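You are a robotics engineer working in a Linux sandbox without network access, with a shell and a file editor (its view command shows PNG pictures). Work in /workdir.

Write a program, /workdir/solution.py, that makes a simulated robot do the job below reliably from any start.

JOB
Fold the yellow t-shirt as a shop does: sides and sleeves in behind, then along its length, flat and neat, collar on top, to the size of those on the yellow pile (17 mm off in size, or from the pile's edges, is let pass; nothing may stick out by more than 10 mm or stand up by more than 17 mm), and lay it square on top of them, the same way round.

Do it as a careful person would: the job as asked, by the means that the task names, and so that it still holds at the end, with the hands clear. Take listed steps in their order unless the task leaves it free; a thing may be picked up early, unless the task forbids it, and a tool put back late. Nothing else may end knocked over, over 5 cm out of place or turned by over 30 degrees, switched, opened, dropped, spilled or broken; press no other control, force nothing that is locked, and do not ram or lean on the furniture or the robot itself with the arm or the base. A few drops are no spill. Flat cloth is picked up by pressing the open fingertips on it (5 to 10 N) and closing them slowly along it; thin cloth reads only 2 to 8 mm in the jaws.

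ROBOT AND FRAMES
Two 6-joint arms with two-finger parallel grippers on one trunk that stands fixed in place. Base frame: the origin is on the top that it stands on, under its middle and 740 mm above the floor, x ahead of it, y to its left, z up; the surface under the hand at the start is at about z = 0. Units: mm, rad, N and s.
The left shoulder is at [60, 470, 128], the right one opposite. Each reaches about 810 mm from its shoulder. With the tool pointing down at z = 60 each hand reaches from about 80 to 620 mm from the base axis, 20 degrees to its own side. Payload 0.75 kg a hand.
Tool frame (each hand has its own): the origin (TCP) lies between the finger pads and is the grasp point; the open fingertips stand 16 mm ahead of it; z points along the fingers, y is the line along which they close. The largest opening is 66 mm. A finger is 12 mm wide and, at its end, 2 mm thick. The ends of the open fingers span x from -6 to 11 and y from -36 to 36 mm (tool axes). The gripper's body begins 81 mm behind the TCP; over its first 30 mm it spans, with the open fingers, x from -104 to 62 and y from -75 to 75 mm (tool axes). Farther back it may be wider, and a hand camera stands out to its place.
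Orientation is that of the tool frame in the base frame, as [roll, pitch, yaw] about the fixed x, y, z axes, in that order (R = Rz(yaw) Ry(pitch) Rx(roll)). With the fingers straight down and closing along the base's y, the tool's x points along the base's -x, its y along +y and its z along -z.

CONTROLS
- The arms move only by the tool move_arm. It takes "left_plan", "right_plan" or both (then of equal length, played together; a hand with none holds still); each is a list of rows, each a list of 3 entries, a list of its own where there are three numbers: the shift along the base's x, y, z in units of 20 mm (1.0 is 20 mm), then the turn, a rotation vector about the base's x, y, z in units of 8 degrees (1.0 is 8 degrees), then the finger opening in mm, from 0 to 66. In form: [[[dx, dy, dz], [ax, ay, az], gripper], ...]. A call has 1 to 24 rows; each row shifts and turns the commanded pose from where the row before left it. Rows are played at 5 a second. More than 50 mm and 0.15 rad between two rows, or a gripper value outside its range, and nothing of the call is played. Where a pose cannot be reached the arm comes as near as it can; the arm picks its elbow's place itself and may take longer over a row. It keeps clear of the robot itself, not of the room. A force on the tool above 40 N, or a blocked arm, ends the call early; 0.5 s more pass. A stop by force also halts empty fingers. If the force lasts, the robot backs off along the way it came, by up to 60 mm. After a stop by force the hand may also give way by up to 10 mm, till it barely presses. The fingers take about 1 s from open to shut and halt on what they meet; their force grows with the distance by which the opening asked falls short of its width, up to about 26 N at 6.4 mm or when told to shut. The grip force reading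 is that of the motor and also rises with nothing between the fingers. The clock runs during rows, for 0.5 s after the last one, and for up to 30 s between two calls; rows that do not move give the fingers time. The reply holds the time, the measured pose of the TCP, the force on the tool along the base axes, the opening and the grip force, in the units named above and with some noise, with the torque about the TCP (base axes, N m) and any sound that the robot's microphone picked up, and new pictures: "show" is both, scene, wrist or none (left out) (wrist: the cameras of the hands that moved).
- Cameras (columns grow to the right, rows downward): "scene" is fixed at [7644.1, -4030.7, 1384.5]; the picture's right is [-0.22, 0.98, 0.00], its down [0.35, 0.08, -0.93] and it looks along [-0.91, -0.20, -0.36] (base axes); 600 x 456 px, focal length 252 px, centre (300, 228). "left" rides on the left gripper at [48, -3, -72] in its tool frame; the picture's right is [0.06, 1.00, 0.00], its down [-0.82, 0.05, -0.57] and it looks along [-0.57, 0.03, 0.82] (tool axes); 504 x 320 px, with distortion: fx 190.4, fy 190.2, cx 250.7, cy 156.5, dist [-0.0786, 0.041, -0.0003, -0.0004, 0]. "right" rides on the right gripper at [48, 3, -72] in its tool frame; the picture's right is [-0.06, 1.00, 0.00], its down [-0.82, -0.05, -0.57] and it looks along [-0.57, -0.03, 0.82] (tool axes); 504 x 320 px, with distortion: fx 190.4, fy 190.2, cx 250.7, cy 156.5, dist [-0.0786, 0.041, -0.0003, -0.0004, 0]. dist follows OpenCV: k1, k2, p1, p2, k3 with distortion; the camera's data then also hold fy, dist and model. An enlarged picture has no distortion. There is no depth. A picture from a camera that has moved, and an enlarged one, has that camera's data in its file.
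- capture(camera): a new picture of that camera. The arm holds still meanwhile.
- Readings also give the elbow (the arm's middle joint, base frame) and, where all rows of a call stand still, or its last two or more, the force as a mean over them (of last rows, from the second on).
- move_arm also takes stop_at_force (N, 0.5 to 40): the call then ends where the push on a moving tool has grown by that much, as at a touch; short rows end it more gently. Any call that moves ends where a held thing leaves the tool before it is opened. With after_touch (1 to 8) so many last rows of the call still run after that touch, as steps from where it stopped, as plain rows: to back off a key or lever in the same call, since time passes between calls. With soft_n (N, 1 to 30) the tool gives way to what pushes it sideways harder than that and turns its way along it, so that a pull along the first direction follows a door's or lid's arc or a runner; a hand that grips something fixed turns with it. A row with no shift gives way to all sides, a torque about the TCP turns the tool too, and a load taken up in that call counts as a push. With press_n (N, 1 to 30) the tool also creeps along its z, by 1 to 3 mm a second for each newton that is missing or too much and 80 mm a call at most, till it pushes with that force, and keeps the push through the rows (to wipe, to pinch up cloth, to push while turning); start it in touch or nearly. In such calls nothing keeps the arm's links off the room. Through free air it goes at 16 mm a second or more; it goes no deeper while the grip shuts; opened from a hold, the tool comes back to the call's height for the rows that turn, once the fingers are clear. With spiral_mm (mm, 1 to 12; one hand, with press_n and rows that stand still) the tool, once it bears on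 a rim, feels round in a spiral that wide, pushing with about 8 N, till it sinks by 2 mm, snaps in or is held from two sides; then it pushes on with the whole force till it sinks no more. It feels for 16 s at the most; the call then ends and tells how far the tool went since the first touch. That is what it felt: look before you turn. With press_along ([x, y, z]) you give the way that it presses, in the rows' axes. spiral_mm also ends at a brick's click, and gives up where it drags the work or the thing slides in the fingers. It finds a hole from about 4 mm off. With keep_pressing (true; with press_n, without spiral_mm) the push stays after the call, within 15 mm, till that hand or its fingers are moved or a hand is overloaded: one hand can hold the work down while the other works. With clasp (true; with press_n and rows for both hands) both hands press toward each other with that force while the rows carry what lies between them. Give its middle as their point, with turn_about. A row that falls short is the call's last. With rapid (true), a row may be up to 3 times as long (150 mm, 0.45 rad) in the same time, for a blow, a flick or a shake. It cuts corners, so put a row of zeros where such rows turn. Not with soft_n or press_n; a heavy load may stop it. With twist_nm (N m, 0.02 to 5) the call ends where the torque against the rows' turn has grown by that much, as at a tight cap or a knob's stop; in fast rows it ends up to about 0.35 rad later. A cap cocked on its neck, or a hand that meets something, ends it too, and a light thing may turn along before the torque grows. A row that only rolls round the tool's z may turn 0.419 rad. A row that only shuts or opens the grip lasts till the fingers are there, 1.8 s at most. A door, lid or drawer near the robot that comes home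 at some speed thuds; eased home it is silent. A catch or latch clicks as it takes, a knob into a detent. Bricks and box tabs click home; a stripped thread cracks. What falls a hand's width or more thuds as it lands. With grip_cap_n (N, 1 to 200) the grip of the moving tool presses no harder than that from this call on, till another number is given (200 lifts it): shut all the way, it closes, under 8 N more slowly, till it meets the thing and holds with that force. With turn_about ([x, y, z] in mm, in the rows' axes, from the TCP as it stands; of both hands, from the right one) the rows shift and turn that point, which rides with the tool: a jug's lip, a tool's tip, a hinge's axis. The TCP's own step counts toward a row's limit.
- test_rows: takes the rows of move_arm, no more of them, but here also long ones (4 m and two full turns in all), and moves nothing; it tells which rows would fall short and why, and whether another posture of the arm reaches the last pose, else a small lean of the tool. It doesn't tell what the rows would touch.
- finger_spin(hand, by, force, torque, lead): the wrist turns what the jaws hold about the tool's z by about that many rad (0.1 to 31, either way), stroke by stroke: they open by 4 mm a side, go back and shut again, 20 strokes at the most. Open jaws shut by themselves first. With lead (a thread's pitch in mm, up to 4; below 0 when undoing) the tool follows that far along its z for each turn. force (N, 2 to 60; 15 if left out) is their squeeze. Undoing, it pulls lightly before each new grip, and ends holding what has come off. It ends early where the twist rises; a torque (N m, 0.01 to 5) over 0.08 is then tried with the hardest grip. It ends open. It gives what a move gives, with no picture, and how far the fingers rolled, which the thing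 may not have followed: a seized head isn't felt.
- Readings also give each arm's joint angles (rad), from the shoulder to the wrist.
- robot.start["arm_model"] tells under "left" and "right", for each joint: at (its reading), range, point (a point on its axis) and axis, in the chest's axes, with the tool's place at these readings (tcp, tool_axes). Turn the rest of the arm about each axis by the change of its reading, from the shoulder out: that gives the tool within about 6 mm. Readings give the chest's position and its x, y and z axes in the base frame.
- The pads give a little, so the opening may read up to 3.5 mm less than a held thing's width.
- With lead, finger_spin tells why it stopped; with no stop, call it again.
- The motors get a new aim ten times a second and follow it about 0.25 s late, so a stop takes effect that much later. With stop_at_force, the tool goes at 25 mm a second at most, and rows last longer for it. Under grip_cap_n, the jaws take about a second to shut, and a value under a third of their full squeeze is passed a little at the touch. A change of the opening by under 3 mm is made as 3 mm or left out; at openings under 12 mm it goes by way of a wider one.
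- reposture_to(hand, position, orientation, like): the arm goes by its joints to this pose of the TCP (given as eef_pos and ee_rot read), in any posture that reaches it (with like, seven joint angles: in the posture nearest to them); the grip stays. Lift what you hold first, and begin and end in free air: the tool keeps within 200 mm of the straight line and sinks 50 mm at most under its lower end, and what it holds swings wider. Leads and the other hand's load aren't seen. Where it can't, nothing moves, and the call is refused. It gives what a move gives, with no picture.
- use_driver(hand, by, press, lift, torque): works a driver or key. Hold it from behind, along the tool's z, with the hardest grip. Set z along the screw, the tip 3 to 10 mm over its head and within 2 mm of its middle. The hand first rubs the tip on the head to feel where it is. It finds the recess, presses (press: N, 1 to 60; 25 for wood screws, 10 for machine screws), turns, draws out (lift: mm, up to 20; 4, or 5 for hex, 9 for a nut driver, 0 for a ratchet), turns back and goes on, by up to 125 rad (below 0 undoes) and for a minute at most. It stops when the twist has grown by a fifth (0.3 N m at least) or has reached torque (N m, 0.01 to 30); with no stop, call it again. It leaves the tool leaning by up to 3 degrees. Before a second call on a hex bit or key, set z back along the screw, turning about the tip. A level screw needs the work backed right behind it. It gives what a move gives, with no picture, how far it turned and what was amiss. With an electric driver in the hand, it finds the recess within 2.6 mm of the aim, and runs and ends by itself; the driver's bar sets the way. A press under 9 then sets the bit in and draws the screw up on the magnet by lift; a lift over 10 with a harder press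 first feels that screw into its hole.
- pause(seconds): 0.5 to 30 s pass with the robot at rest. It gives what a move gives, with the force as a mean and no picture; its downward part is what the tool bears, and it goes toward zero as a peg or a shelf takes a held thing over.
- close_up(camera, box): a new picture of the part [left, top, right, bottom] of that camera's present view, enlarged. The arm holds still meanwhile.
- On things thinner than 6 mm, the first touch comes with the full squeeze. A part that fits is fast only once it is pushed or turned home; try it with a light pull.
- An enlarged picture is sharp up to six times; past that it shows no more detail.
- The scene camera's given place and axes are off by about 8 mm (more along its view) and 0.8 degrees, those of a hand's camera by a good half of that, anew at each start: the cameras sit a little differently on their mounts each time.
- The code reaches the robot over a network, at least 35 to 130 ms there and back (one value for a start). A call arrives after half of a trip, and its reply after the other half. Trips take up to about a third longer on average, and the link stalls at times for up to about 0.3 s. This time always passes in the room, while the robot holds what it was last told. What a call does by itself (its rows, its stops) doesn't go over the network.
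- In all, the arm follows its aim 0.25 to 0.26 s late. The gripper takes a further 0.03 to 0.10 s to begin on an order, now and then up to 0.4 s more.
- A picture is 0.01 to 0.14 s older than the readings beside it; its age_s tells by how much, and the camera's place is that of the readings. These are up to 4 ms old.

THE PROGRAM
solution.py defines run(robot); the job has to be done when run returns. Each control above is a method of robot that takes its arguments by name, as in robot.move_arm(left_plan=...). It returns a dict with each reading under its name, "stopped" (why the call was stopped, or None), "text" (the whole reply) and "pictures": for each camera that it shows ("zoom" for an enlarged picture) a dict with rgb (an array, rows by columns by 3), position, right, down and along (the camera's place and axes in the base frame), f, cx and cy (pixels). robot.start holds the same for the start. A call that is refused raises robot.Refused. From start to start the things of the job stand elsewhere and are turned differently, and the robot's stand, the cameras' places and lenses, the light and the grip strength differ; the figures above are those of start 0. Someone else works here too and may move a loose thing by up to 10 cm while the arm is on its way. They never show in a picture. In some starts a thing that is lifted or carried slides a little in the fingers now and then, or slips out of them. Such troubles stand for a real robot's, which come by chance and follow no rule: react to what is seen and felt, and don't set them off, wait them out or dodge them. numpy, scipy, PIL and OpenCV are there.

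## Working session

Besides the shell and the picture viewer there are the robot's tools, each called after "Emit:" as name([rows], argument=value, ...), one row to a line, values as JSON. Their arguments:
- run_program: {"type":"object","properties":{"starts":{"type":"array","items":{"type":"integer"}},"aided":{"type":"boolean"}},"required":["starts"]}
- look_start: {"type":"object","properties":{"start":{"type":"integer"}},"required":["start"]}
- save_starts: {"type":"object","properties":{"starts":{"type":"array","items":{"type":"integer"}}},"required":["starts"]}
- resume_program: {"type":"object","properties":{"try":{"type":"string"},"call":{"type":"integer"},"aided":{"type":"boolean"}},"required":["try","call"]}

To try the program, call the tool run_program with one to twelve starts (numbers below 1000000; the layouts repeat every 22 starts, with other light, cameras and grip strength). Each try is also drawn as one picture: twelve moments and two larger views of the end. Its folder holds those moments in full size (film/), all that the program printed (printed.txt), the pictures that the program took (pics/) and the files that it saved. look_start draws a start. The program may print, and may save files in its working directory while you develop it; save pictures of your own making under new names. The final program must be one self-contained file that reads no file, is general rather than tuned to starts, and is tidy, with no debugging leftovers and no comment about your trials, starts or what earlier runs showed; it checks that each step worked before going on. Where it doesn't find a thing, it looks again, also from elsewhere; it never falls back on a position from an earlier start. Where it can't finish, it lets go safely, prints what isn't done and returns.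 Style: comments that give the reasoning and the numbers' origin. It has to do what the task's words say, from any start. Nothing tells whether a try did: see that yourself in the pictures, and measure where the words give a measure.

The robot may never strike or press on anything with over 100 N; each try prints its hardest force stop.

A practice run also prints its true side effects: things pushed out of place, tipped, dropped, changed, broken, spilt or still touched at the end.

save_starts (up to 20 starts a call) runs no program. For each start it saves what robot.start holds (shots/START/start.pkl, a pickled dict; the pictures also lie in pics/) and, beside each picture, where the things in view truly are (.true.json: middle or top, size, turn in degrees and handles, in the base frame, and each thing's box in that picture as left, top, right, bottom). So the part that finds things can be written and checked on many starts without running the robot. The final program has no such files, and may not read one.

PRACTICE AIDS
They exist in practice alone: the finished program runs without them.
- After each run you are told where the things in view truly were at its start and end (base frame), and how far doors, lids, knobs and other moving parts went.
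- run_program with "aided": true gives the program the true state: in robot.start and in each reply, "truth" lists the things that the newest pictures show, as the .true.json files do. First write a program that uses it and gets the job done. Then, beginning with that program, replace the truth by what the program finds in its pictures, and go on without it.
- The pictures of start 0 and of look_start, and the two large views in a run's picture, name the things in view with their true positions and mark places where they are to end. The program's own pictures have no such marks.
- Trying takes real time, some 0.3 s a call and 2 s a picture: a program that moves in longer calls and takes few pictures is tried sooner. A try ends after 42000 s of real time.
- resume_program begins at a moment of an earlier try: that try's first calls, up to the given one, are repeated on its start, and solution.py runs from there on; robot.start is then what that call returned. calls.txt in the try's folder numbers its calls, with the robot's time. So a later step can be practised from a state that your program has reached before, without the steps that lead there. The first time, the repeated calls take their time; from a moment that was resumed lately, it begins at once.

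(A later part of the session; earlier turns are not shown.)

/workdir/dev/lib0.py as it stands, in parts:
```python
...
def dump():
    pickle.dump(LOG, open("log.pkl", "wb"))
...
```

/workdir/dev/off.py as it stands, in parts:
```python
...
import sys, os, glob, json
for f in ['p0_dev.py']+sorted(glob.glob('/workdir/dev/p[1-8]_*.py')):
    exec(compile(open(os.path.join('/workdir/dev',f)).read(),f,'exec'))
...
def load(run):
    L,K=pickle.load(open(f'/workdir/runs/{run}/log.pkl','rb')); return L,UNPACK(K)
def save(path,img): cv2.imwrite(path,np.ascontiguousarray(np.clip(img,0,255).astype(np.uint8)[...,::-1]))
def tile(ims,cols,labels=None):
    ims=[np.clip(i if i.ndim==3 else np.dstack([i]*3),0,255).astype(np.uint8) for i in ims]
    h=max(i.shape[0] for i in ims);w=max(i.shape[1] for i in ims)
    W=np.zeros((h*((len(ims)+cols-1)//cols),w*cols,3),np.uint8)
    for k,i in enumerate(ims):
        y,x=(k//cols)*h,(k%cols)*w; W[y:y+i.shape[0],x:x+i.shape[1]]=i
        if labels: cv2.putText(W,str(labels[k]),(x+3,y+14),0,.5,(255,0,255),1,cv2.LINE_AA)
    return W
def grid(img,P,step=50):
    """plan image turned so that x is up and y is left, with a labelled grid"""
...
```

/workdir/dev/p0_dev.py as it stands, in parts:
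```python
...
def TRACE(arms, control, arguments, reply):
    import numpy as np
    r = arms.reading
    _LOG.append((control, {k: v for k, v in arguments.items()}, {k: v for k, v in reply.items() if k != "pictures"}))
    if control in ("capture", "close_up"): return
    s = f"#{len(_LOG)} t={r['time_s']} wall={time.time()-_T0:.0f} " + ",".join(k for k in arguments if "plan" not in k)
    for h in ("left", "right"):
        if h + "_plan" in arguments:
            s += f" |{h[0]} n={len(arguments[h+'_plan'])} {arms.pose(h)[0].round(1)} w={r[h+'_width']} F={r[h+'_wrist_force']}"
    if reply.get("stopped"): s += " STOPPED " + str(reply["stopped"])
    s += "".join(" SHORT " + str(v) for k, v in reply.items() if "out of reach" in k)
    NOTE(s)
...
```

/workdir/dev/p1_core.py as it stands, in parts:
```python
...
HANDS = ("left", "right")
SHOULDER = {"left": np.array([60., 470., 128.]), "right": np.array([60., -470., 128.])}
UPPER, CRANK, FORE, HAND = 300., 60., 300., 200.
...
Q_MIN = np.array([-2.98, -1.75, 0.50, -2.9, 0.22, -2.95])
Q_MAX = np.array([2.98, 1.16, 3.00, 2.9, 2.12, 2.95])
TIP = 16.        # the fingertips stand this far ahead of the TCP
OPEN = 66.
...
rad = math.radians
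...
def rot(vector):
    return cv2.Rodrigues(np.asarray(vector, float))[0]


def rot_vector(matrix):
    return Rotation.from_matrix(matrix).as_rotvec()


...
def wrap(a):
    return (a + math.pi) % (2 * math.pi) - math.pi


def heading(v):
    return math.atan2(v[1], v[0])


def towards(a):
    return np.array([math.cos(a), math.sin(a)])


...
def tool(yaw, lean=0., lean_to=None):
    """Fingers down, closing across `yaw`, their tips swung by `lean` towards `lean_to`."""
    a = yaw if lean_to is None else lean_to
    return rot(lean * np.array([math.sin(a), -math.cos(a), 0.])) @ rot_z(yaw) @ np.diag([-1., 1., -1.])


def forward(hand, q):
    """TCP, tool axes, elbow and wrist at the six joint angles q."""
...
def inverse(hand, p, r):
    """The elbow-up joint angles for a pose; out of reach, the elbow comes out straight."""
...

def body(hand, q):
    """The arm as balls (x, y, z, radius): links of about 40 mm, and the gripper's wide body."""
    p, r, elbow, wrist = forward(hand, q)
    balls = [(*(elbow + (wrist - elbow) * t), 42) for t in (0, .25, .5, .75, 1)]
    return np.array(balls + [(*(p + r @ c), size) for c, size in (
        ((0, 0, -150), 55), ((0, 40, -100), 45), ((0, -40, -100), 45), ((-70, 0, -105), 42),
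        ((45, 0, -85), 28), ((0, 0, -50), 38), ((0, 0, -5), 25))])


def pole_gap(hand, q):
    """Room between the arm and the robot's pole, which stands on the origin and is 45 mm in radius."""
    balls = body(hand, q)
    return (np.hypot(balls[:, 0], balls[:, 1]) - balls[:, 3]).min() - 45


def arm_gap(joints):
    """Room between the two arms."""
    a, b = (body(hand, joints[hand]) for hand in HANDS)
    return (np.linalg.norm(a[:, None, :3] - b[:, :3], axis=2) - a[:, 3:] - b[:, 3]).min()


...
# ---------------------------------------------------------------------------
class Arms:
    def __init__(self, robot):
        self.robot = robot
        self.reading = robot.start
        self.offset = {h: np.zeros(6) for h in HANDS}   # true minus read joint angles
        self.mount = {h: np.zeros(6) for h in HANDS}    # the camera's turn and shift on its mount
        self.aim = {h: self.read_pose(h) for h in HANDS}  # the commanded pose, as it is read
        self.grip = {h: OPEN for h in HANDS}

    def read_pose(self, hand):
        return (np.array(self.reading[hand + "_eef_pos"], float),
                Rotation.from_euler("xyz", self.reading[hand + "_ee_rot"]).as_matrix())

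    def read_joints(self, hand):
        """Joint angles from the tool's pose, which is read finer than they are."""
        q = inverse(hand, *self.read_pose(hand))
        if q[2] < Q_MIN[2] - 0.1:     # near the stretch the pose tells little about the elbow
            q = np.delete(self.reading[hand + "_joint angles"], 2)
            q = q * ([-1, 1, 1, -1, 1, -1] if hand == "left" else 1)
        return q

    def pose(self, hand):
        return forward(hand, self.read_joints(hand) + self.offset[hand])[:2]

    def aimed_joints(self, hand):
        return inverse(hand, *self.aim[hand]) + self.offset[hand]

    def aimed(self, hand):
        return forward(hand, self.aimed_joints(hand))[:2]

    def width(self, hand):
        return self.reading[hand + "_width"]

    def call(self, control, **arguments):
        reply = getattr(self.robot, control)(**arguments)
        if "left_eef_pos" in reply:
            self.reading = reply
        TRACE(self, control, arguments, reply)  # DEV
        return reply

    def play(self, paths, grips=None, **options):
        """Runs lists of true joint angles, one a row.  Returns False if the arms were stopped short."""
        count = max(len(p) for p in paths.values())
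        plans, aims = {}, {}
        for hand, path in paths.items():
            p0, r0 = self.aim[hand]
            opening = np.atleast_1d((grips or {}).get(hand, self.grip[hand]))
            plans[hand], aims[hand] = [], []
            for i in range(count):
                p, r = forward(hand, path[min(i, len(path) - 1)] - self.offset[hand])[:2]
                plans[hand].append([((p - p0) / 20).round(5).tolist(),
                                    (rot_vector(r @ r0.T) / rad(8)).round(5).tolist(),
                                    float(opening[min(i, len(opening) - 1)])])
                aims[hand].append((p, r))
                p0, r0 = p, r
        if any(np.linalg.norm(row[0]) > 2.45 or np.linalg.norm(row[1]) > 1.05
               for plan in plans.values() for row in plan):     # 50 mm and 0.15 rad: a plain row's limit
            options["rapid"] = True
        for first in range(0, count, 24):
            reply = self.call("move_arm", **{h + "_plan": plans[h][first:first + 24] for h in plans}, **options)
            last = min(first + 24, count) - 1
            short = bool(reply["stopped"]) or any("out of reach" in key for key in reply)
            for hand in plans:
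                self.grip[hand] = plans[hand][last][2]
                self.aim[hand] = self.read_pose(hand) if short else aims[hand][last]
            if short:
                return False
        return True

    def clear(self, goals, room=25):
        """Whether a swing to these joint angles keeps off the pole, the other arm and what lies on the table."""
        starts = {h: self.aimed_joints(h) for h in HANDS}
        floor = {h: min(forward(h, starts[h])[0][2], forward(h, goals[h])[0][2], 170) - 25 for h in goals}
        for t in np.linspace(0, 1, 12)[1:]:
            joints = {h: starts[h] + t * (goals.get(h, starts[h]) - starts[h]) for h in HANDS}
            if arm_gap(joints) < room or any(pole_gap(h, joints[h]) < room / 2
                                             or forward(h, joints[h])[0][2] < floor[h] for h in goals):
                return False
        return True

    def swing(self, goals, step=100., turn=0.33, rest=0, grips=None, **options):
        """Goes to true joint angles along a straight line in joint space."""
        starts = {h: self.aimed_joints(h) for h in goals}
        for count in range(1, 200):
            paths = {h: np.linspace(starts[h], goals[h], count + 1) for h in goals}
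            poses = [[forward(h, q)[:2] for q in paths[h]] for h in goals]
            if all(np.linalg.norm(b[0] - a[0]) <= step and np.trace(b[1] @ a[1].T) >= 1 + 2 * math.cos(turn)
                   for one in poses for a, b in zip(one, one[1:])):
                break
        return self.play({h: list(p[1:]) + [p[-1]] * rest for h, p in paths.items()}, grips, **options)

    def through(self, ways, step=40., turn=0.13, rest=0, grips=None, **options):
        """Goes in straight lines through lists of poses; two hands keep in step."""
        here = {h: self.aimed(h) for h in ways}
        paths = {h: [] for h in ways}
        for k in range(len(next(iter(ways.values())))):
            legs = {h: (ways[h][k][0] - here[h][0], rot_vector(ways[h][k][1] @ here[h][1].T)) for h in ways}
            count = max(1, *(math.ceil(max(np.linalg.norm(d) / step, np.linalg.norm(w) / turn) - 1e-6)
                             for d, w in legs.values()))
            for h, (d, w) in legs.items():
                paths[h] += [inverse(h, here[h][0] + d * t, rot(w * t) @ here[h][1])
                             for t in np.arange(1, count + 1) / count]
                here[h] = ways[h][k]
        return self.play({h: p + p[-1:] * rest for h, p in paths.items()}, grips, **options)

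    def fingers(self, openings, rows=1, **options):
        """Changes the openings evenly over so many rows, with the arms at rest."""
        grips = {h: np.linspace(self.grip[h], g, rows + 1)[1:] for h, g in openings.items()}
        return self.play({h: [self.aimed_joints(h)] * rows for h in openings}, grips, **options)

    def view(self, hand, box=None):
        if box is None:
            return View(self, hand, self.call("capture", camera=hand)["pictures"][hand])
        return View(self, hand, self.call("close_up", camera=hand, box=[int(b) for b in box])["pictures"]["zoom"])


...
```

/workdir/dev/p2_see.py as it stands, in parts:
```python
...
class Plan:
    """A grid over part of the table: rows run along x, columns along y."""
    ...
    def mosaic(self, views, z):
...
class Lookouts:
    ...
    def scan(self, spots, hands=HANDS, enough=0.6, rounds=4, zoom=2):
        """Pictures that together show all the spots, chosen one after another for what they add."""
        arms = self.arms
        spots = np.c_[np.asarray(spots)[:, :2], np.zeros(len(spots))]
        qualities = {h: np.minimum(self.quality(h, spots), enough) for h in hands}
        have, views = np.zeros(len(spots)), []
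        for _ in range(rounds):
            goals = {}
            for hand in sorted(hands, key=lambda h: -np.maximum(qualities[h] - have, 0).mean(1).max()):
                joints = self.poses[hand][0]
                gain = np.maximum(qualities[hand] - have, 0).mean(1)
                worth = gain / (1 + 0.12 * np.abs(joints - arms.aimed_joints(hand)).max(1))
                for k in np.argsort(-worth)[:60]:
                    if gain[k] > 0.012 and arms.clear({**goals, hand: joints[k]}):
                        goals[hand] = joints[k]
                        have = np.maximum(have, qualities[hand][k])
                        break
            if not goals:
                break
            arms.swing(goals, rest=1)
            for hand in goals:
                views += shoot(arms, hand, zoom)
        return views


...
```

```bash
cd /workdir/dev; cat > t6.py <<'EOF'
from off import *
ims=[]
for s in range(22):
    L,K=load(f'{"012" if s<11 else "013"}_start{s}')
    P=Plan((100,50),np.array([760,700]),4.5)
    m,ok=P.mosaic(K['scan'],0)
    ims.append(grid(m,P,200))
save('/tmp/a.png',tile(ims,6,range(22)))
EOF
python3 t6.py; tail -1 ../runs/012_start0/log.txt | cut -c1-40
```

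```text
#98 t=108.9 wall=255  |l n=3 [305.1 179.
```

View /tmp/a.png

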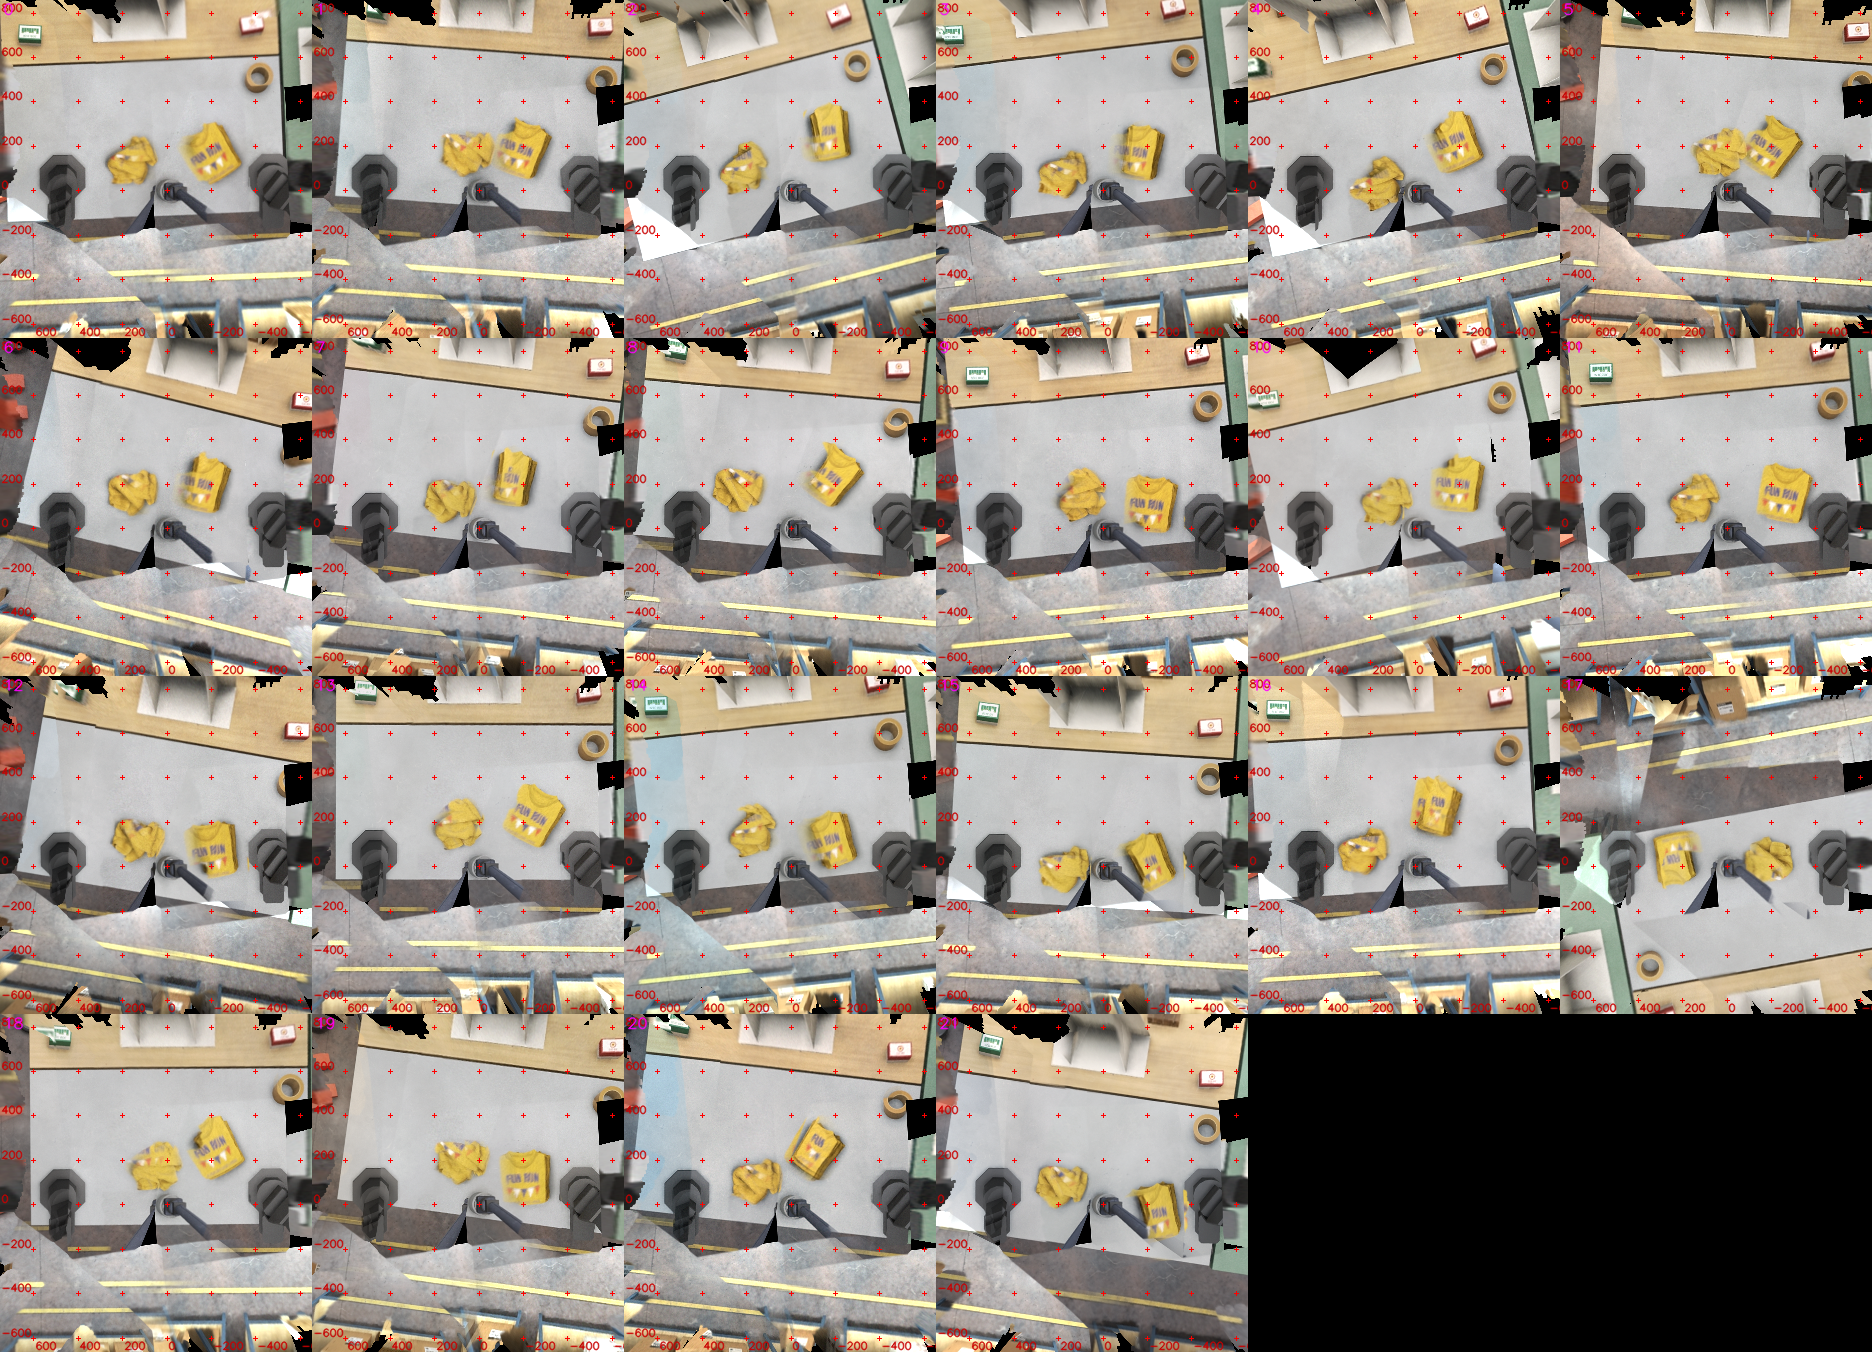

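```bash
cd /workdir/dev; cat > t5.py <<'EOF'
from off import *
from scipy.optimize import least_squares
def series(run,start):
    L,K=load(run); S=pickle.load(open(f'/workdir/shots/{start}/start.pkl','rb'))
    rd=lambda r,h:(np.array(r[h+'_eef_pos']),Rotation.from_euler('xyz',r[h+'_ee_rot']).as_matrix())
    out={h:[] for h in HANDS}
    for h in HANDS:
        p,R=rd(S,h); prev=inverse(h,p,R)
        for n,(c,a,r) in enumerate(L):
            if h+'_plan' in a:
                for d,w,g in a[h+'_plan']:
                    p=p+20*np.array(d);R=rot(np.array(w)*rad(8))@R
                m=inverse(h,*rd(r,h))
                if n>=K['first']: out[h].append((inverse(h,p,R),m,prev,len(a[h+'_plan'])))
                prev=m
    return out
if __name__=='__main__':
  D={}
  for s in range(22):
    o=series(f'{"012" if s<11 else "013"}_start{s}',s)
    for h in HANDS: D[s,h]=[np.array(x) for x in zip(*o[h])]
  pickle.dump(D,open('/tmp/fric.pkl','wb'))
  W=np.full((2*300,3*420,3),255,np.uint8)
  for (s,h),(c,m,p,n) in D.items():
    for j in range(6):
        for x,y in zip(np.degrees(c[:,j]-p[:,j]),np.degrees(m[:,j]-c[:,j])):
            if abs(x)<10: cv2.circle(W,(int(j%3*420+210+x*20),int(j//3*300+150-y*50)),1,(0,0,200) if h=='left' else (200,0,0),-1)
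  for j in range(6):
    cv2.line(W,(j%3*420,j//3*300+150),(j%3*420+410,j//3*300+150),(0,0,0));cv2.line(W,(j%3*420+210,j//3*300),(j%3*420+210,j//3*300+290),(0,0,0))
    for y in(-2,-1,1,2): cv2.line(W,(j%3*420+200,j//3*300+150-y*50),(j%3*420+220,j//3*300+150-y*50),(0,0,0))
  save('/tmp/a.png',W)
EOF
python3 t5.py
```

```text
(no output)
```

View /tmp/a.png

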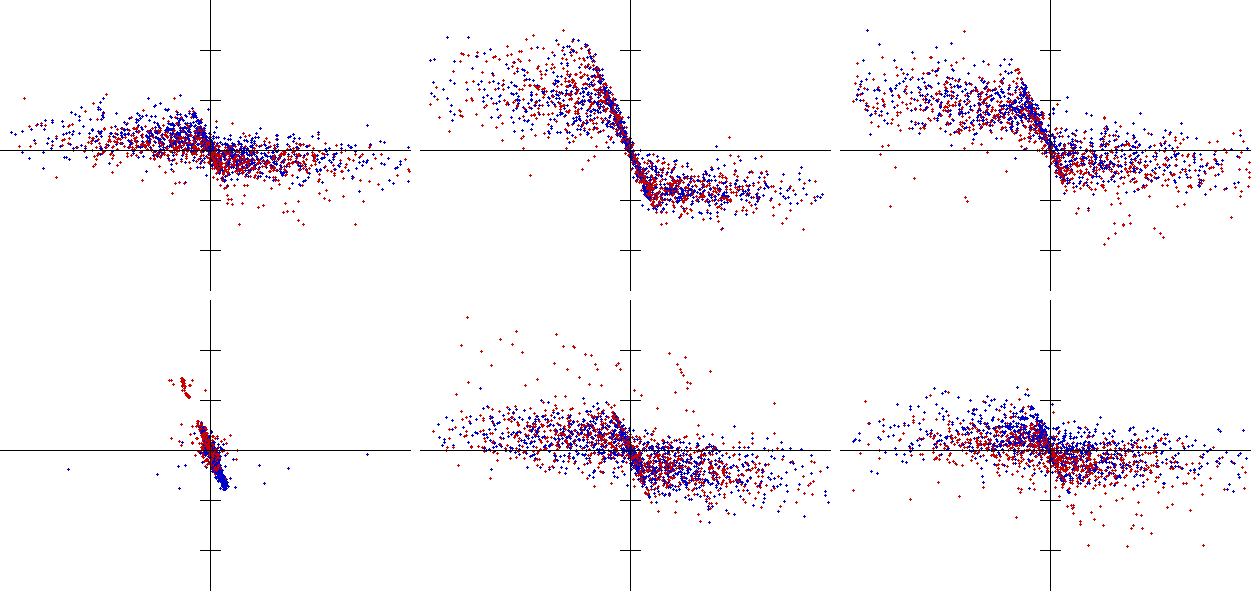

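```bash
cd /workdir/dev; cat > t7.py <<'EOF'
from off import *
D=pickle.load(open('/tmp/fric.pkl','rb'))
def loads(h,q):
    p,r,e,w=forward(h,q); s=SHOULDER[h]; u=np.r_[towards(q[0]),0]
    g=w+.45*(p-w)
    sh=(.25*(e-s)@u+.3*((e+w)/2-s)@u+.45*(g-s)@u)/300; el=(.4*((w-e)/2)@u+.6*(g-e)@u)/300; wr=(g-w)@u/90
    return np.array([0,sh,el,0,wr,0])
for j in (0,1,2,4,5):
    rows=[];co=[]
    for (s,h),(c,m,p,n) in D.items():
        mv=np.abs(m[:,j]-p[:,j])>rad(.25)
        sg=np.sign(m[:,j]-p[:,j])[mv]; e=np.degrees(m[:,j]-c[:,j])[mv]; l=np.array([loads(h,q)[j] for q in m[mv]]); v=np.degrees((m[:,j]-p[:,j])[mv]/n[mv])
        rows.append((sg,e,l,v,np.full(len(e),len(co))))
        A=np.c_[sg,np.ones(len(e))]; 
        if j in(1,2): A=np.c_[sg*l,np.ones(len(e)),l-l.mean()]
        k=np.linalg.lstsq(A,e,rcond=None)[0]; co.append((*k[:2],np.std(e-A@k)))
    sg,e,l,v,idx=map(np.concatenate,zip(*rows))
    A=np.c_[sg,np.ones(len(e)),sg*np.abs(l),l,np.clip(v,-3,3)]
    k=np.linalg.lstsq(A,e,rcond=None)[0]; r=e-A@k
    B=np.c_[A,np.eye(44)[idx]]; k2=np.linalg.lstsq(B,e,rcond=None)[0]
    print(j,'coef',k,'sd',r.std().round(2),'mad',(1.48*np.median(abs(r))).round(2),'with offsets',np.std(e-B@k2).round(2),'load',np.percentile(l,[5,50,95]))
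    co=np.array(co); print('   per arm',co.mean(0),co.std(0)); 
    if j in(1,2): print(co[:,0]);print(co[:,1])
for s in range(6):
    S=pickle.load(open(f'/workdir/shots/{s}/start.pkl','rb')); print(S['left_ee_rot'],S['right_ee_rot'],S['left_wrist_force'])
EOF
python3 t7.py
```

```text
0 coef [-0.16  0.    0.    0.   -0.04] sd 0.28 mad 0.25 with offsets 0.21 load [0. 0. 0.]
   per arm [-0.21  0.    0.21] [0.04 0.18 0.05]
1 coef [-0.44 -0.64 -0.52  1.1  -0.09] sd 0.29 mad 0.23 with offsets 0.25 load [0.35 0.73 1.19]
   per arm [-1.25  0.2   0.27] [0.17 0.2  0.1 ]
[-1.18 -1.28 -1.38 -0.92 -1.22 -1.53 -1.3  -1.18 -1.16 -1.26 -1.19 -1.25 -1.38 -1.22 -1.37 -1.12 -1.44 -0.96 -1.35 -1.26 -1.24 -1.21 -1.12 -1.34 -1.06 -1.23 -1.59 -1.1  -1.9  -1.04 -1.33 -1.22 -1.35
 -1.06 -1.28 -1.15 -1.1  -1.25 -1.28 -1.09 -1.3  -1.22 -1.08 -1.4 ]
[ 0.21  0.19  0.15  0.51  0.09  0.02  0.3   0.35  0.31  0.07  0.04  0.   -0.04  0.09 -0.04  0.25  0.19  0.58  0.36  0.43  0.39 -0.18  0.36 -0.26  0.11  0.05  0.24  0.31  0.16  0.58  0.08  0.28  0.03
  0.21  0.17  0.32  0.07  0.03  0.15 -0.1   0.63  0.51  0.28  0.26]
2 coef [ 1.31 -2.69 -2.18  3.8  -0.09] sd 0.42 mad 0.38 with offsets 0.33 load [0.77 0.79 0.82]
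   per arm [-0.71  0.33  0.31] [0.11 0.26 0.08]
[-0.69 -0.75 -0.72 -0.64 -0.46 -0.66 -0.75 -0.58 -0.7  -0.78 -0.86 -0.83 -0.78 -0.7  -0.88 -0.65 -0.59 -0.78 -0.61 -0.84 -0.72 -0.83 -0.67 -0.55 -0.65 -0.65 -0.6  -0.59 -0.78 -0.73 -0.61 -0.68 -0.63
 -0.92 -0.67 -0.73 -0.72 -0.83 -0.96 -0.88 -0.71 -0.87 -0.64 -0.6 ]
[ 0.34  0.36  0.52  0.29  0.56  0.23  0.12  0.48  0.81  0.11  0.38  0.14  0.25  0.17  0.47  0.51  0.32  0.37  0.38  0.2   0.48  0.52  0.68  0.11  0.63  0.07  0.24  0.71  0.23  0.34  0.49  0.21  0.37
  0.16  0.23  0.73  0.66  0.16  0.44 -0.82  0.03  0.32  0.47  0.15]
4 coef [-0.24 -0.01 -0.04 -1.24 -0.05] sd 0.42 mad 0.34 with offsets 0.28 load [-0.05 -0.01  0.12]
   per arm [-0.3  -0.02  0.27] [0.05 0.31 0.06]
5 coef [-0.17 -0.    0.    0.   -0.02] sd 0.35 mad 0.31 with offsets 0.27 load [0. 0. 0.]
   per arm [-0.2  -0.    0.26] [0.05 0.23 0.05]
[3.137, -0.009, 3.14] [-3.14, -0.009, -3.138] [-0.3, -0.2, 0.4]
[3.141, -0.007, -3.14] [-3.138, -0.01, 3.14] [-0.6, 0.4, -0.6]
[3.14, -0.009, -3.14] [3.141, -0.009, -3.138] [-0.4, 0.0, 0.5]
[-3.138, -0.007, 3.142] [3.14, -0.009, -3.141] [0.3, 0.3, -0.8]
[3.14, -0.005, -3.14] [-3.14, -0.01, 3.14] [0.1, -0.2, 0.1]
[3.138, -0.011, -3.141] [3.14, -0.011, -3.141] [-0.6, -0.5, 0.1]
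```

```bash
cd /workdir/runs; grep -h -o "STOPPED.*" 011_start*/log.txt | sort | uniq -c; cd ../dev; python3 - <<'EOF'
from off import *
# stiffness per joint from wrench vs. error
D=[]
for s in (0,1,2,3):
    L,K=load(f'012_start{s}'); S=pickle.load(open(f'/workdir/shots/{s}/start.pkl','rb'))
    rd=lambda r,h:(np.array(r[h+'_eef_pos']),Rotation.from_euler('xyz',r[h+'_ee_rot']).as_matrix())
    for h in HANDS:
        p,R=rd(S,h); E=[];T=[]
        for n,(c,a,r) in enumerate(L):
            if h+'_plan' in a:
                for d,w,g in a[h+'_plan']:
                    p=p+20*np.array(d);R=rot(np.array(w)*rad(8))@R
                if n<K['first']: continue
                m=inverse(h,*rd(r,h)); P,RR=forward(h,m)[:2]
                J=np.array([np.r_[(forward(h,m+e)[0]-P)/1e-3,rot_vector(forward(h,m+e)[1]@RR.T)/1e-6] for e in np.eye(6)*1e-6])
                T.append(J@np.r_[r[h+'_wrist_force'],r[h+'_wrist_torque']]); E.append(m-inverse(h,p,R))
        E=np.array(E);T=np.array(T)
        print(s,h,[ (np.polyfit(E[:,j],T[:,j],1).round(1).tolist(), np.corrcoef(E[:,j],T[:,j])[0,1].round(2)) for j in range(6)])
EOF
```

```text
      2 STOPPED stopped in row 1 (right hand): the held thing left the tool; the commanded pose is now the measured one
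      1 STOPPED stopped in row 5 (right hand): the held thing left the tool; the commanded pose is now the measured one
      1 STOPPED stopped in row 8 (right hand): the held thing left the tool; the commanded pose is now the measured one
0 left [([16.2, -0.0], np.float64(0.43)), ([-29.8, 0.3], np.float64(-0.49)), ([276.5, -1.8], np.float64(0.79)), ([-13.8, -0.1], np.float64(-0.2)), ([-39.8, -0.5], np.float64(-0.13)), ([2.1, -0.0], np.float64(0.46))]
0 right [([23.6, 0.0], np.float64(0.45)), ([-26.8, 0.5], np.float64(-0.53)), ([279.6, -1.5], np.float64(0.86)), ([-2.2, -0.0], np.float64(-0.03)), ([-75.0, -0.1], np.float64(-0.25)), ([4.3, 0.0], np.float64(0.7))]
1 left [([36.3, 0.1], np.float64(0.78)), ([-4.9, 0.2], np.float64(-0.07)), ([349.0, -3.0], np.float64(0.94)), ([-12.7, 0.0], np.float64(-0.26)), ([52.3, -0.1], np.float64(0.14)), ([2.3, 0.0], np.float64(0.51))]
1 right [([37.7, 0.1], np.float64(0.51)), ([-20.3, 0.5], np.float64(-0.19)), ([357.5, -1.9], np.float64(0.84)), ([-4.6, 0.0], np.float64(-0.12)), ([-158.8, -0.9], np.float64(-0.32)), ([2.1, 0.0], np.float64(0.36))]
2 left [([13.7, 0.0], np.float64(0.25)), ([3.1, 0.4], np.float64(0.05)), ([233.8, -2.1], np.float64(0.72)), ([23.9, 0.1], np.float64(0.27)), ([-54.8, -0.1], np.float64(-0.17)), ([3.2, -0.0], np.float64(0.52))]
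2 right [([19.1, 0.0], np.float64(0.55)), ([3.5, 0.5], np.float64(0.06)), ([235.3, -0.8], np.float64(0.78)), ([-17.4, -0.0], np.float64(-0.39)), ([-27.1, 0.1], np.float64(-0.11)), ([2.8, 0.0], np.float64(0.59))]
3 left [([22.0, 0.0], np.float64(0.41)), ([17.5, 0.4], np.float64(0.23)), ([177.6, -0.5], np.float64(0.75)), ([-38.7, -0.1], np.float64(-0.3)), ([-54.4, -0.4], np.float64(-0.21)), ([3.4, -0.0], np.float64(0.46))]
3 right [([47.2, 0.1], np.float64(0.57)), ([-21.4, 0.6], np.float64(-0.33)), ([271.9, -2.3], np.float64(0.79)), ([3.3, 0.0], np.float64(0.05)), ([-132.5, -0.7], np.float64(-0.44)), ([5.5, 0.0], np.float64(0.66))]
```

```bash
cd /workdir/dev; cp p1_core.py old_p1_core.txt; python3 - <<'EOF'
s=open('p1_core.py').read()
a=s.index("def body(hand, q):")
s=s[:a]+'''def posture(hand, tip, yaw=None, lean=0.):
    """Joint angles that put the fingertips on a point, closing across `yaw`, and the lean that this takes.

    The fingers lean away from the shoulder by at least `lean`, and as much more as the reach asks for.
    """
    d = np.asarray(tip, float) - SHOULDER[hand]
    way, far, long = heading(d), np.linalg.norm(d), HAND + TIP
    sine = (far ** 2 + long ** 2 - WRIST_REACH ** 2) / (2 * long * far)
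    lean = max(lean, math.asin(d[2] / far) + math.asin(min(1., max(-1., sine))))
    while True:
        r = tool(way if yaw is None else yaw, lean, way)
        q = inverse(hand, tip - TIP * r[:, 2], r)
        if q[4] < Q_MAX[4] or lean > rad(100):
            return q, (lean if sine < 1 else math.pi)
        lean += q[4] - Q_MAX[4] + 0.002


def lag(q):
    """How far each joint trails its command, and how far it sags under it.

    Measured on slow moves: the friction band is some tenths of a degree, and at the shoulder
    both it and the sag grow with the arm's overhang.
    """
    upper, fore = math.sin(q[1] + math.atan2(CRANK, UPPER)), math.sin(q[1] + q[2])
    load = upper + 0.6 * fore + 0.13 * math.sin(q[1] + q[2] + q[4])
    return (np.radians([0.2, 0.45 + 0.5 * abs(load), 0.52, 0.2, 0.27, 0.2]),
            np.radians([0, 1.1 * load - 0.64, 0.33, 0, 0, 0]))


'''+s[a:]
s=s.replace("TIP = 16. ","WRIST_REACH = 590.   # from the shoulder, with the elbow still bent by 25 degrees\nTIP = 16. ")
a=s.index("class Arms:"); b=s.index("    def view(self, hand, box=None):")
s=s[:a]+'''class Arms:
    def __init__(self, robot):
        self.robot = robot
        self.reading = robot.start
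        self.offset = {h: np.zeros(6) for h in HANDS}     # true minus read joint angles
        self.mount = {h: np.zeros(6) for h in HANDS}      # the camera's turn and shift on its mount
        self.aim = {h: self.read_pose(h) for h in HANDS}  # the commanded pose, as it is read
        self.goal = {h: self.read_joints(h) for h in HANDS}   # where the joints are meant to be, as read
        self.way = {h: np.zeros(6) for h in HANDS}        # the side of its friction band that each joint is on
        self.grip = {h: OPEN for h in HANDS}
        self.spot = {}                                    # the last (fingertips, yaw, lean) that glide() went to

    def read_pose(self, hand):
        return (np.array(self.reading[hand + "_eef_pos"], float),
                Rotation.from_euler("xyz", self.reading[hand + "_ee_rot"]).as_matrix())

    def read_joints(self, hand):
        """Joint angles from the tool's pose, which is read finer than they are."""
        q = inverse(hand, *self.read_pose(hand))
        if q[2] < Q_MIN[2] - 0.1:     # near the stretch the pose tells little about the elbow
            q = np.delete(self.reading[hand + "_joint angles"], 2)
            q = q * ([-1, 1, 1, -1, 1, -1] if hand == "left" else 1)
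        return q

    def joints(self, hand):
        return self.goal[hand] + self.offset[hand]

    def tip(self, hand):
        """Where the fingertips are measured to be."""
        p, r = forward(hand, self.read_joints(hand) + self.offset[hand])[:2]
        return p + TIP * r[:, 2]

    def width(self, hand):
        return self.reading[hand + "_width"]

    def call(self, control, **arguments):
        reply = getattr(self.robot, control)(**arguments)
        if "left_eef_pos" in reply:
            self.reading = reply
        TRACE(self, control, arguments, reply)  # DEV
        return reply

    def rows(self, hand, path, openings):
        """The rows for true joint angles, each led by the friction that the joints will meet."""
        here, rows = self.read_joints(hand), []
        for q, opening in zip(path, openings):
            q = self.goal[hand] = q - self.offset[hand]
            moving = np.abs(q - here) > rad(0.12)
            self.way[hand] = np.where(moving, np.sign(q - here), self.way[hand])
            here = np.where(moving, q, here)
            band, sag = lag(q)
            (p0, r0), (p, r) = self.aim[hand], forward(hand, q + self.way[hand] * band - sag)[:2]
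            if not rows and abs(opening - self.grip[hand]) < 1 or np.linalg.norm(p - p0) > 0.3:
                pass
            elif abs(opening - self.grip[hand]) >= 1:
                # A row that only moves the fingers waits for them, for seconds if they are hindered.
                p = p0 + [0, 0, 0.3 if p0[2] < p[2] else -0.3]
            rows.append([((p - p0) / 20).round(5).tolist(), (rot_vector(r @ r0.T) / rad(8)).round(5).tolist(),
                         float(opening)])
            self.aim[hand], self.grip[hand] = (p, r), float(opening)
        return rows

    def play(self, paths, grips=None, learn=0.5, **options):
        """Runs lists of true joint angles, one a row.  Returns False if the arms were stopped short.

        What is left of the error afterwards is put down, by the share `learn`, to the command being
        elsewhere than thought; so `learn` must be 0 where the hand is meant to press on something.
        """
        count = max(len(p) for p in paths.values())
        openings = {h: np.atleast_1d((grips or {}).get(h, self.grip[h])) for h in paths}
        for first in range(0, count, 24):
            steps = range(first, min(first + 24, count))
            plans = {h: self.rows(h, [p[min(i, len(p) - 1)] for i in steps],
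                                  [openings[h][min(i, len(openings[h]) - 1)] for i in steps])
                     for h, p in paths.items()}
            rapid = any(np.linalg.norm(row[0]) > 2.48 or np.linalg.norm(row[1]) > 1.06   # a plain row's limits
                        for plan in plans.values() for row in plan)
            reply = self.call("move_arm", **{h + "_plan": plans[h] for h in plans}, **options,
                              **({"rapid": True} if rapid else {}))
            if reply["stopped"] or any("out of reach" in key for key in reply):
                for hand in paths:
                    self.aim[hand], self.goal[hand] = self.read_pose(hand), self.read_joints(hand)
                return False
        if not rapid:
            for hand in paths:
                (p, r), (p1, r1) = forward(hand, self.goal[hand])[:2], self.read_pose(hand)
                self.aim[hand] = (self.aim[hand][0] + learn * np.clip(p1 - p, -15, 15),
                                  rot(learn * rot_vector(r1 @ r.T)) @ self.aim[hand][1])
        return True

    def clear(self, goals, room=25):
        """Whether a swing to these joint angles keeps off the pole, the other arm and what lies on the table."""
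        starts = {h: self.joints(h) for h in HANDS}
        floor = {h: min(forward(h, starts[h])[0][2], forward(h, goals[h])[0][2], 170) - 25 for h in goals}
        for t in np.linspace(0, 1, 12)[1:]:
            joints = {h: starts[h] + t * (goals.get(h, starts[h]) - starts[h]) for h in HANDS}
            if arm_gap(joints) < room or any(pole_gap(h, joints[h]) < room / 2
                                             or forward(h, joints[h])[0][2] < floor[h] for h in goals):
                return False
        return True

    def follow(self, curves, step, turn, rest=0, grips=None, **options):
        """Plays finely sampled joint curves of equal length, in even rows of at most `step` mm and `turn` rad."""
        spans = []
        for hand, curve in curves.items():
            poses = [forward(hand, q)[:2] for q in curve]
            spans.append([max(np.linalg.norm(b[0] - a[0]) / step,
                              math.acos(min(1., (np.trace(b[1] @ a[1].T) - 1) / 2)) / turn)
                          for a, b in zip(poses, poses[1:])])
        done = np.r_[0, np.cumsum(np.max(spans, axis=0) + 1e-9)]
        marks = np.linspace(0, done[-1], math.ceil(done[-1]) + 1)[1:]
        marks = np.r_[marks, [done[-1]] * rest]
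        return self.play({h: np.stack([np.interp(marks, done, joint) for joint in np.transpose(c)], 1)
                          for h, c in curves.items()}, grips, **options)

    def swing(self, goals, step=100., turn=0.33, **options):
        """Goes to true joint angles along a straight line in joint space."""
        return self.follow({h: np.linspace(self.joints(h), q, 24) for h, q in goals.items()}, step, turn, **options)

    def glide(self, *spots, step=36., turn=0.11, **options):
        """Takes the fingertips along straight lines.  Each spot maps hands to (point, yaw, least lean)."""
        curves = {h: [self.joints(h)] for h in spots[0]}
        for spot in spots:
            count = 2 + int(max(np.linalg.norm(np.subtract(spot[h][0], self.spot[h][0])) for h in spot) / 15)
            for h, (point, yaw, lean) in spot.items():
                start, end = np.hstack(self.spot[h]), np.r_[point, self.spot[h][1] + wrap(yaw - self.spot[h][1]), lean]
                curves[h] += [posture(h, s[:3], s[3], s[4])[0] for s in np.linspace(start, end, count)[1:]]
                self.spot[h] = end[:3], end[3], lean
        return self.follow(curves, step, turn, **options)

    def fingers(self, openings, rows=1, **options):
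        """Changes the openings evenly over so many rows, with the arms at rest."""
        grips = {h: np.linspace(self.grip[h], g, rows + 1)[1:] for h, g in openings.items()}
        return self.play({h: [self.joints(h)] * rows for h in openings}, grips, learn=0, **options)

'''+s[b:]
s=s.replace('''            if not rows and abs(opening - self.grip[hand]) < 1 or np.linalg.norm(p - p0) > 0.3:
                pass
            elif abs(opening - self.grip[hand]) >= 1:
''','''            if abs(opening - self.grip[hand]) >= 1 and np.linalg.norm(p - p0) < 0.35:
''')
open('p1_core.py','w').write(s)
s=open('p2_see.py').read().replace("arms.aimed_joints(hand)","arms.joints(hand)")
open('p2_see.py','w').write(s)
s=open('p0_dev.py').read().replace("{arms.pose(h)[0].round(1)}","{arms.tip(h).round(1)} e={(arms.read_pose(h)[0]-forward(h,arms.goal[h])[0]).round(0)}").replace(" F={r[h+'_wrist_force']}"," Fz={r[h+'_wrist_force'][2]}").replace('str(reply["stopped"])','str(reply["stopped"])[:70]')
open('p0_dev.py','w').write(s)
EOF
python3 - <<'EOF'
import sys; sys.path.insert(0,'/workdir/dev')
from off import *
def loads(h,q):
    p,r,e,w=forward(h,q); s=SHOULDER[h]; u=np.r_[towards(q[0]),0]
    g=w+.45*(p-w)
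    return (.25*(e-s)@u+.3*((e+w)/2-s)@u+.45*(g-s)@u)/300
for tip in ([300,200,10],[500,0,10],[560,-60,10],[300,100,490],[200,300,490],[560,0,430]):
    q,l=posture('left',np.array(tip,float))
    upper, fore = math.sin(q[1] + math.atan2(CRANK, UPPER)), math.sin(q[1] + q[2])
    print(tip,np.degrees(q).round(0),np.degrees(l).round(1),forward('left',q)[0]+16*forward('left',q)[1][:,2],loads('left',q),upper + 0.6 * fore + 0.13 * math.sin(q[1] + q[2] + q[4]))
EOF
```

```text
[300, 200, 10] [-48.  12. 115.   0.  53.   0.] 0.0 [300. 200.  10.] 0.8863536174432786 0.8783985911177394
[500, 0, 10] [-47.  57.  38.  -0.  69.   0.] 16.3 [500.   0.  10.] 1.583171125080899 1.5633736777416363
[560, -60, 10] [-47.  61.  38.  -0.  41.  -0.] 40.6 [560. -60.  10.] 1.6531516827777883 1.631016057639986
[300, 100, 490] [-57.   5.  38.   0.  92.  -0.] 45.0 [300. 100. 490.] 0.7859532804787572 0.7768892463764675
[200, 300, 490] [-51. -22.  56.   0. 116.  -0.] 29.9 [200. 300. 490.] 0.2184378781087218 0.2195426020909862
[560, 0, 430] [-43.  29.  38.  -0.  36.  -0.] 77.3 [560.   0. 430.] 1.3484195799488334 1.3306388648049545
```

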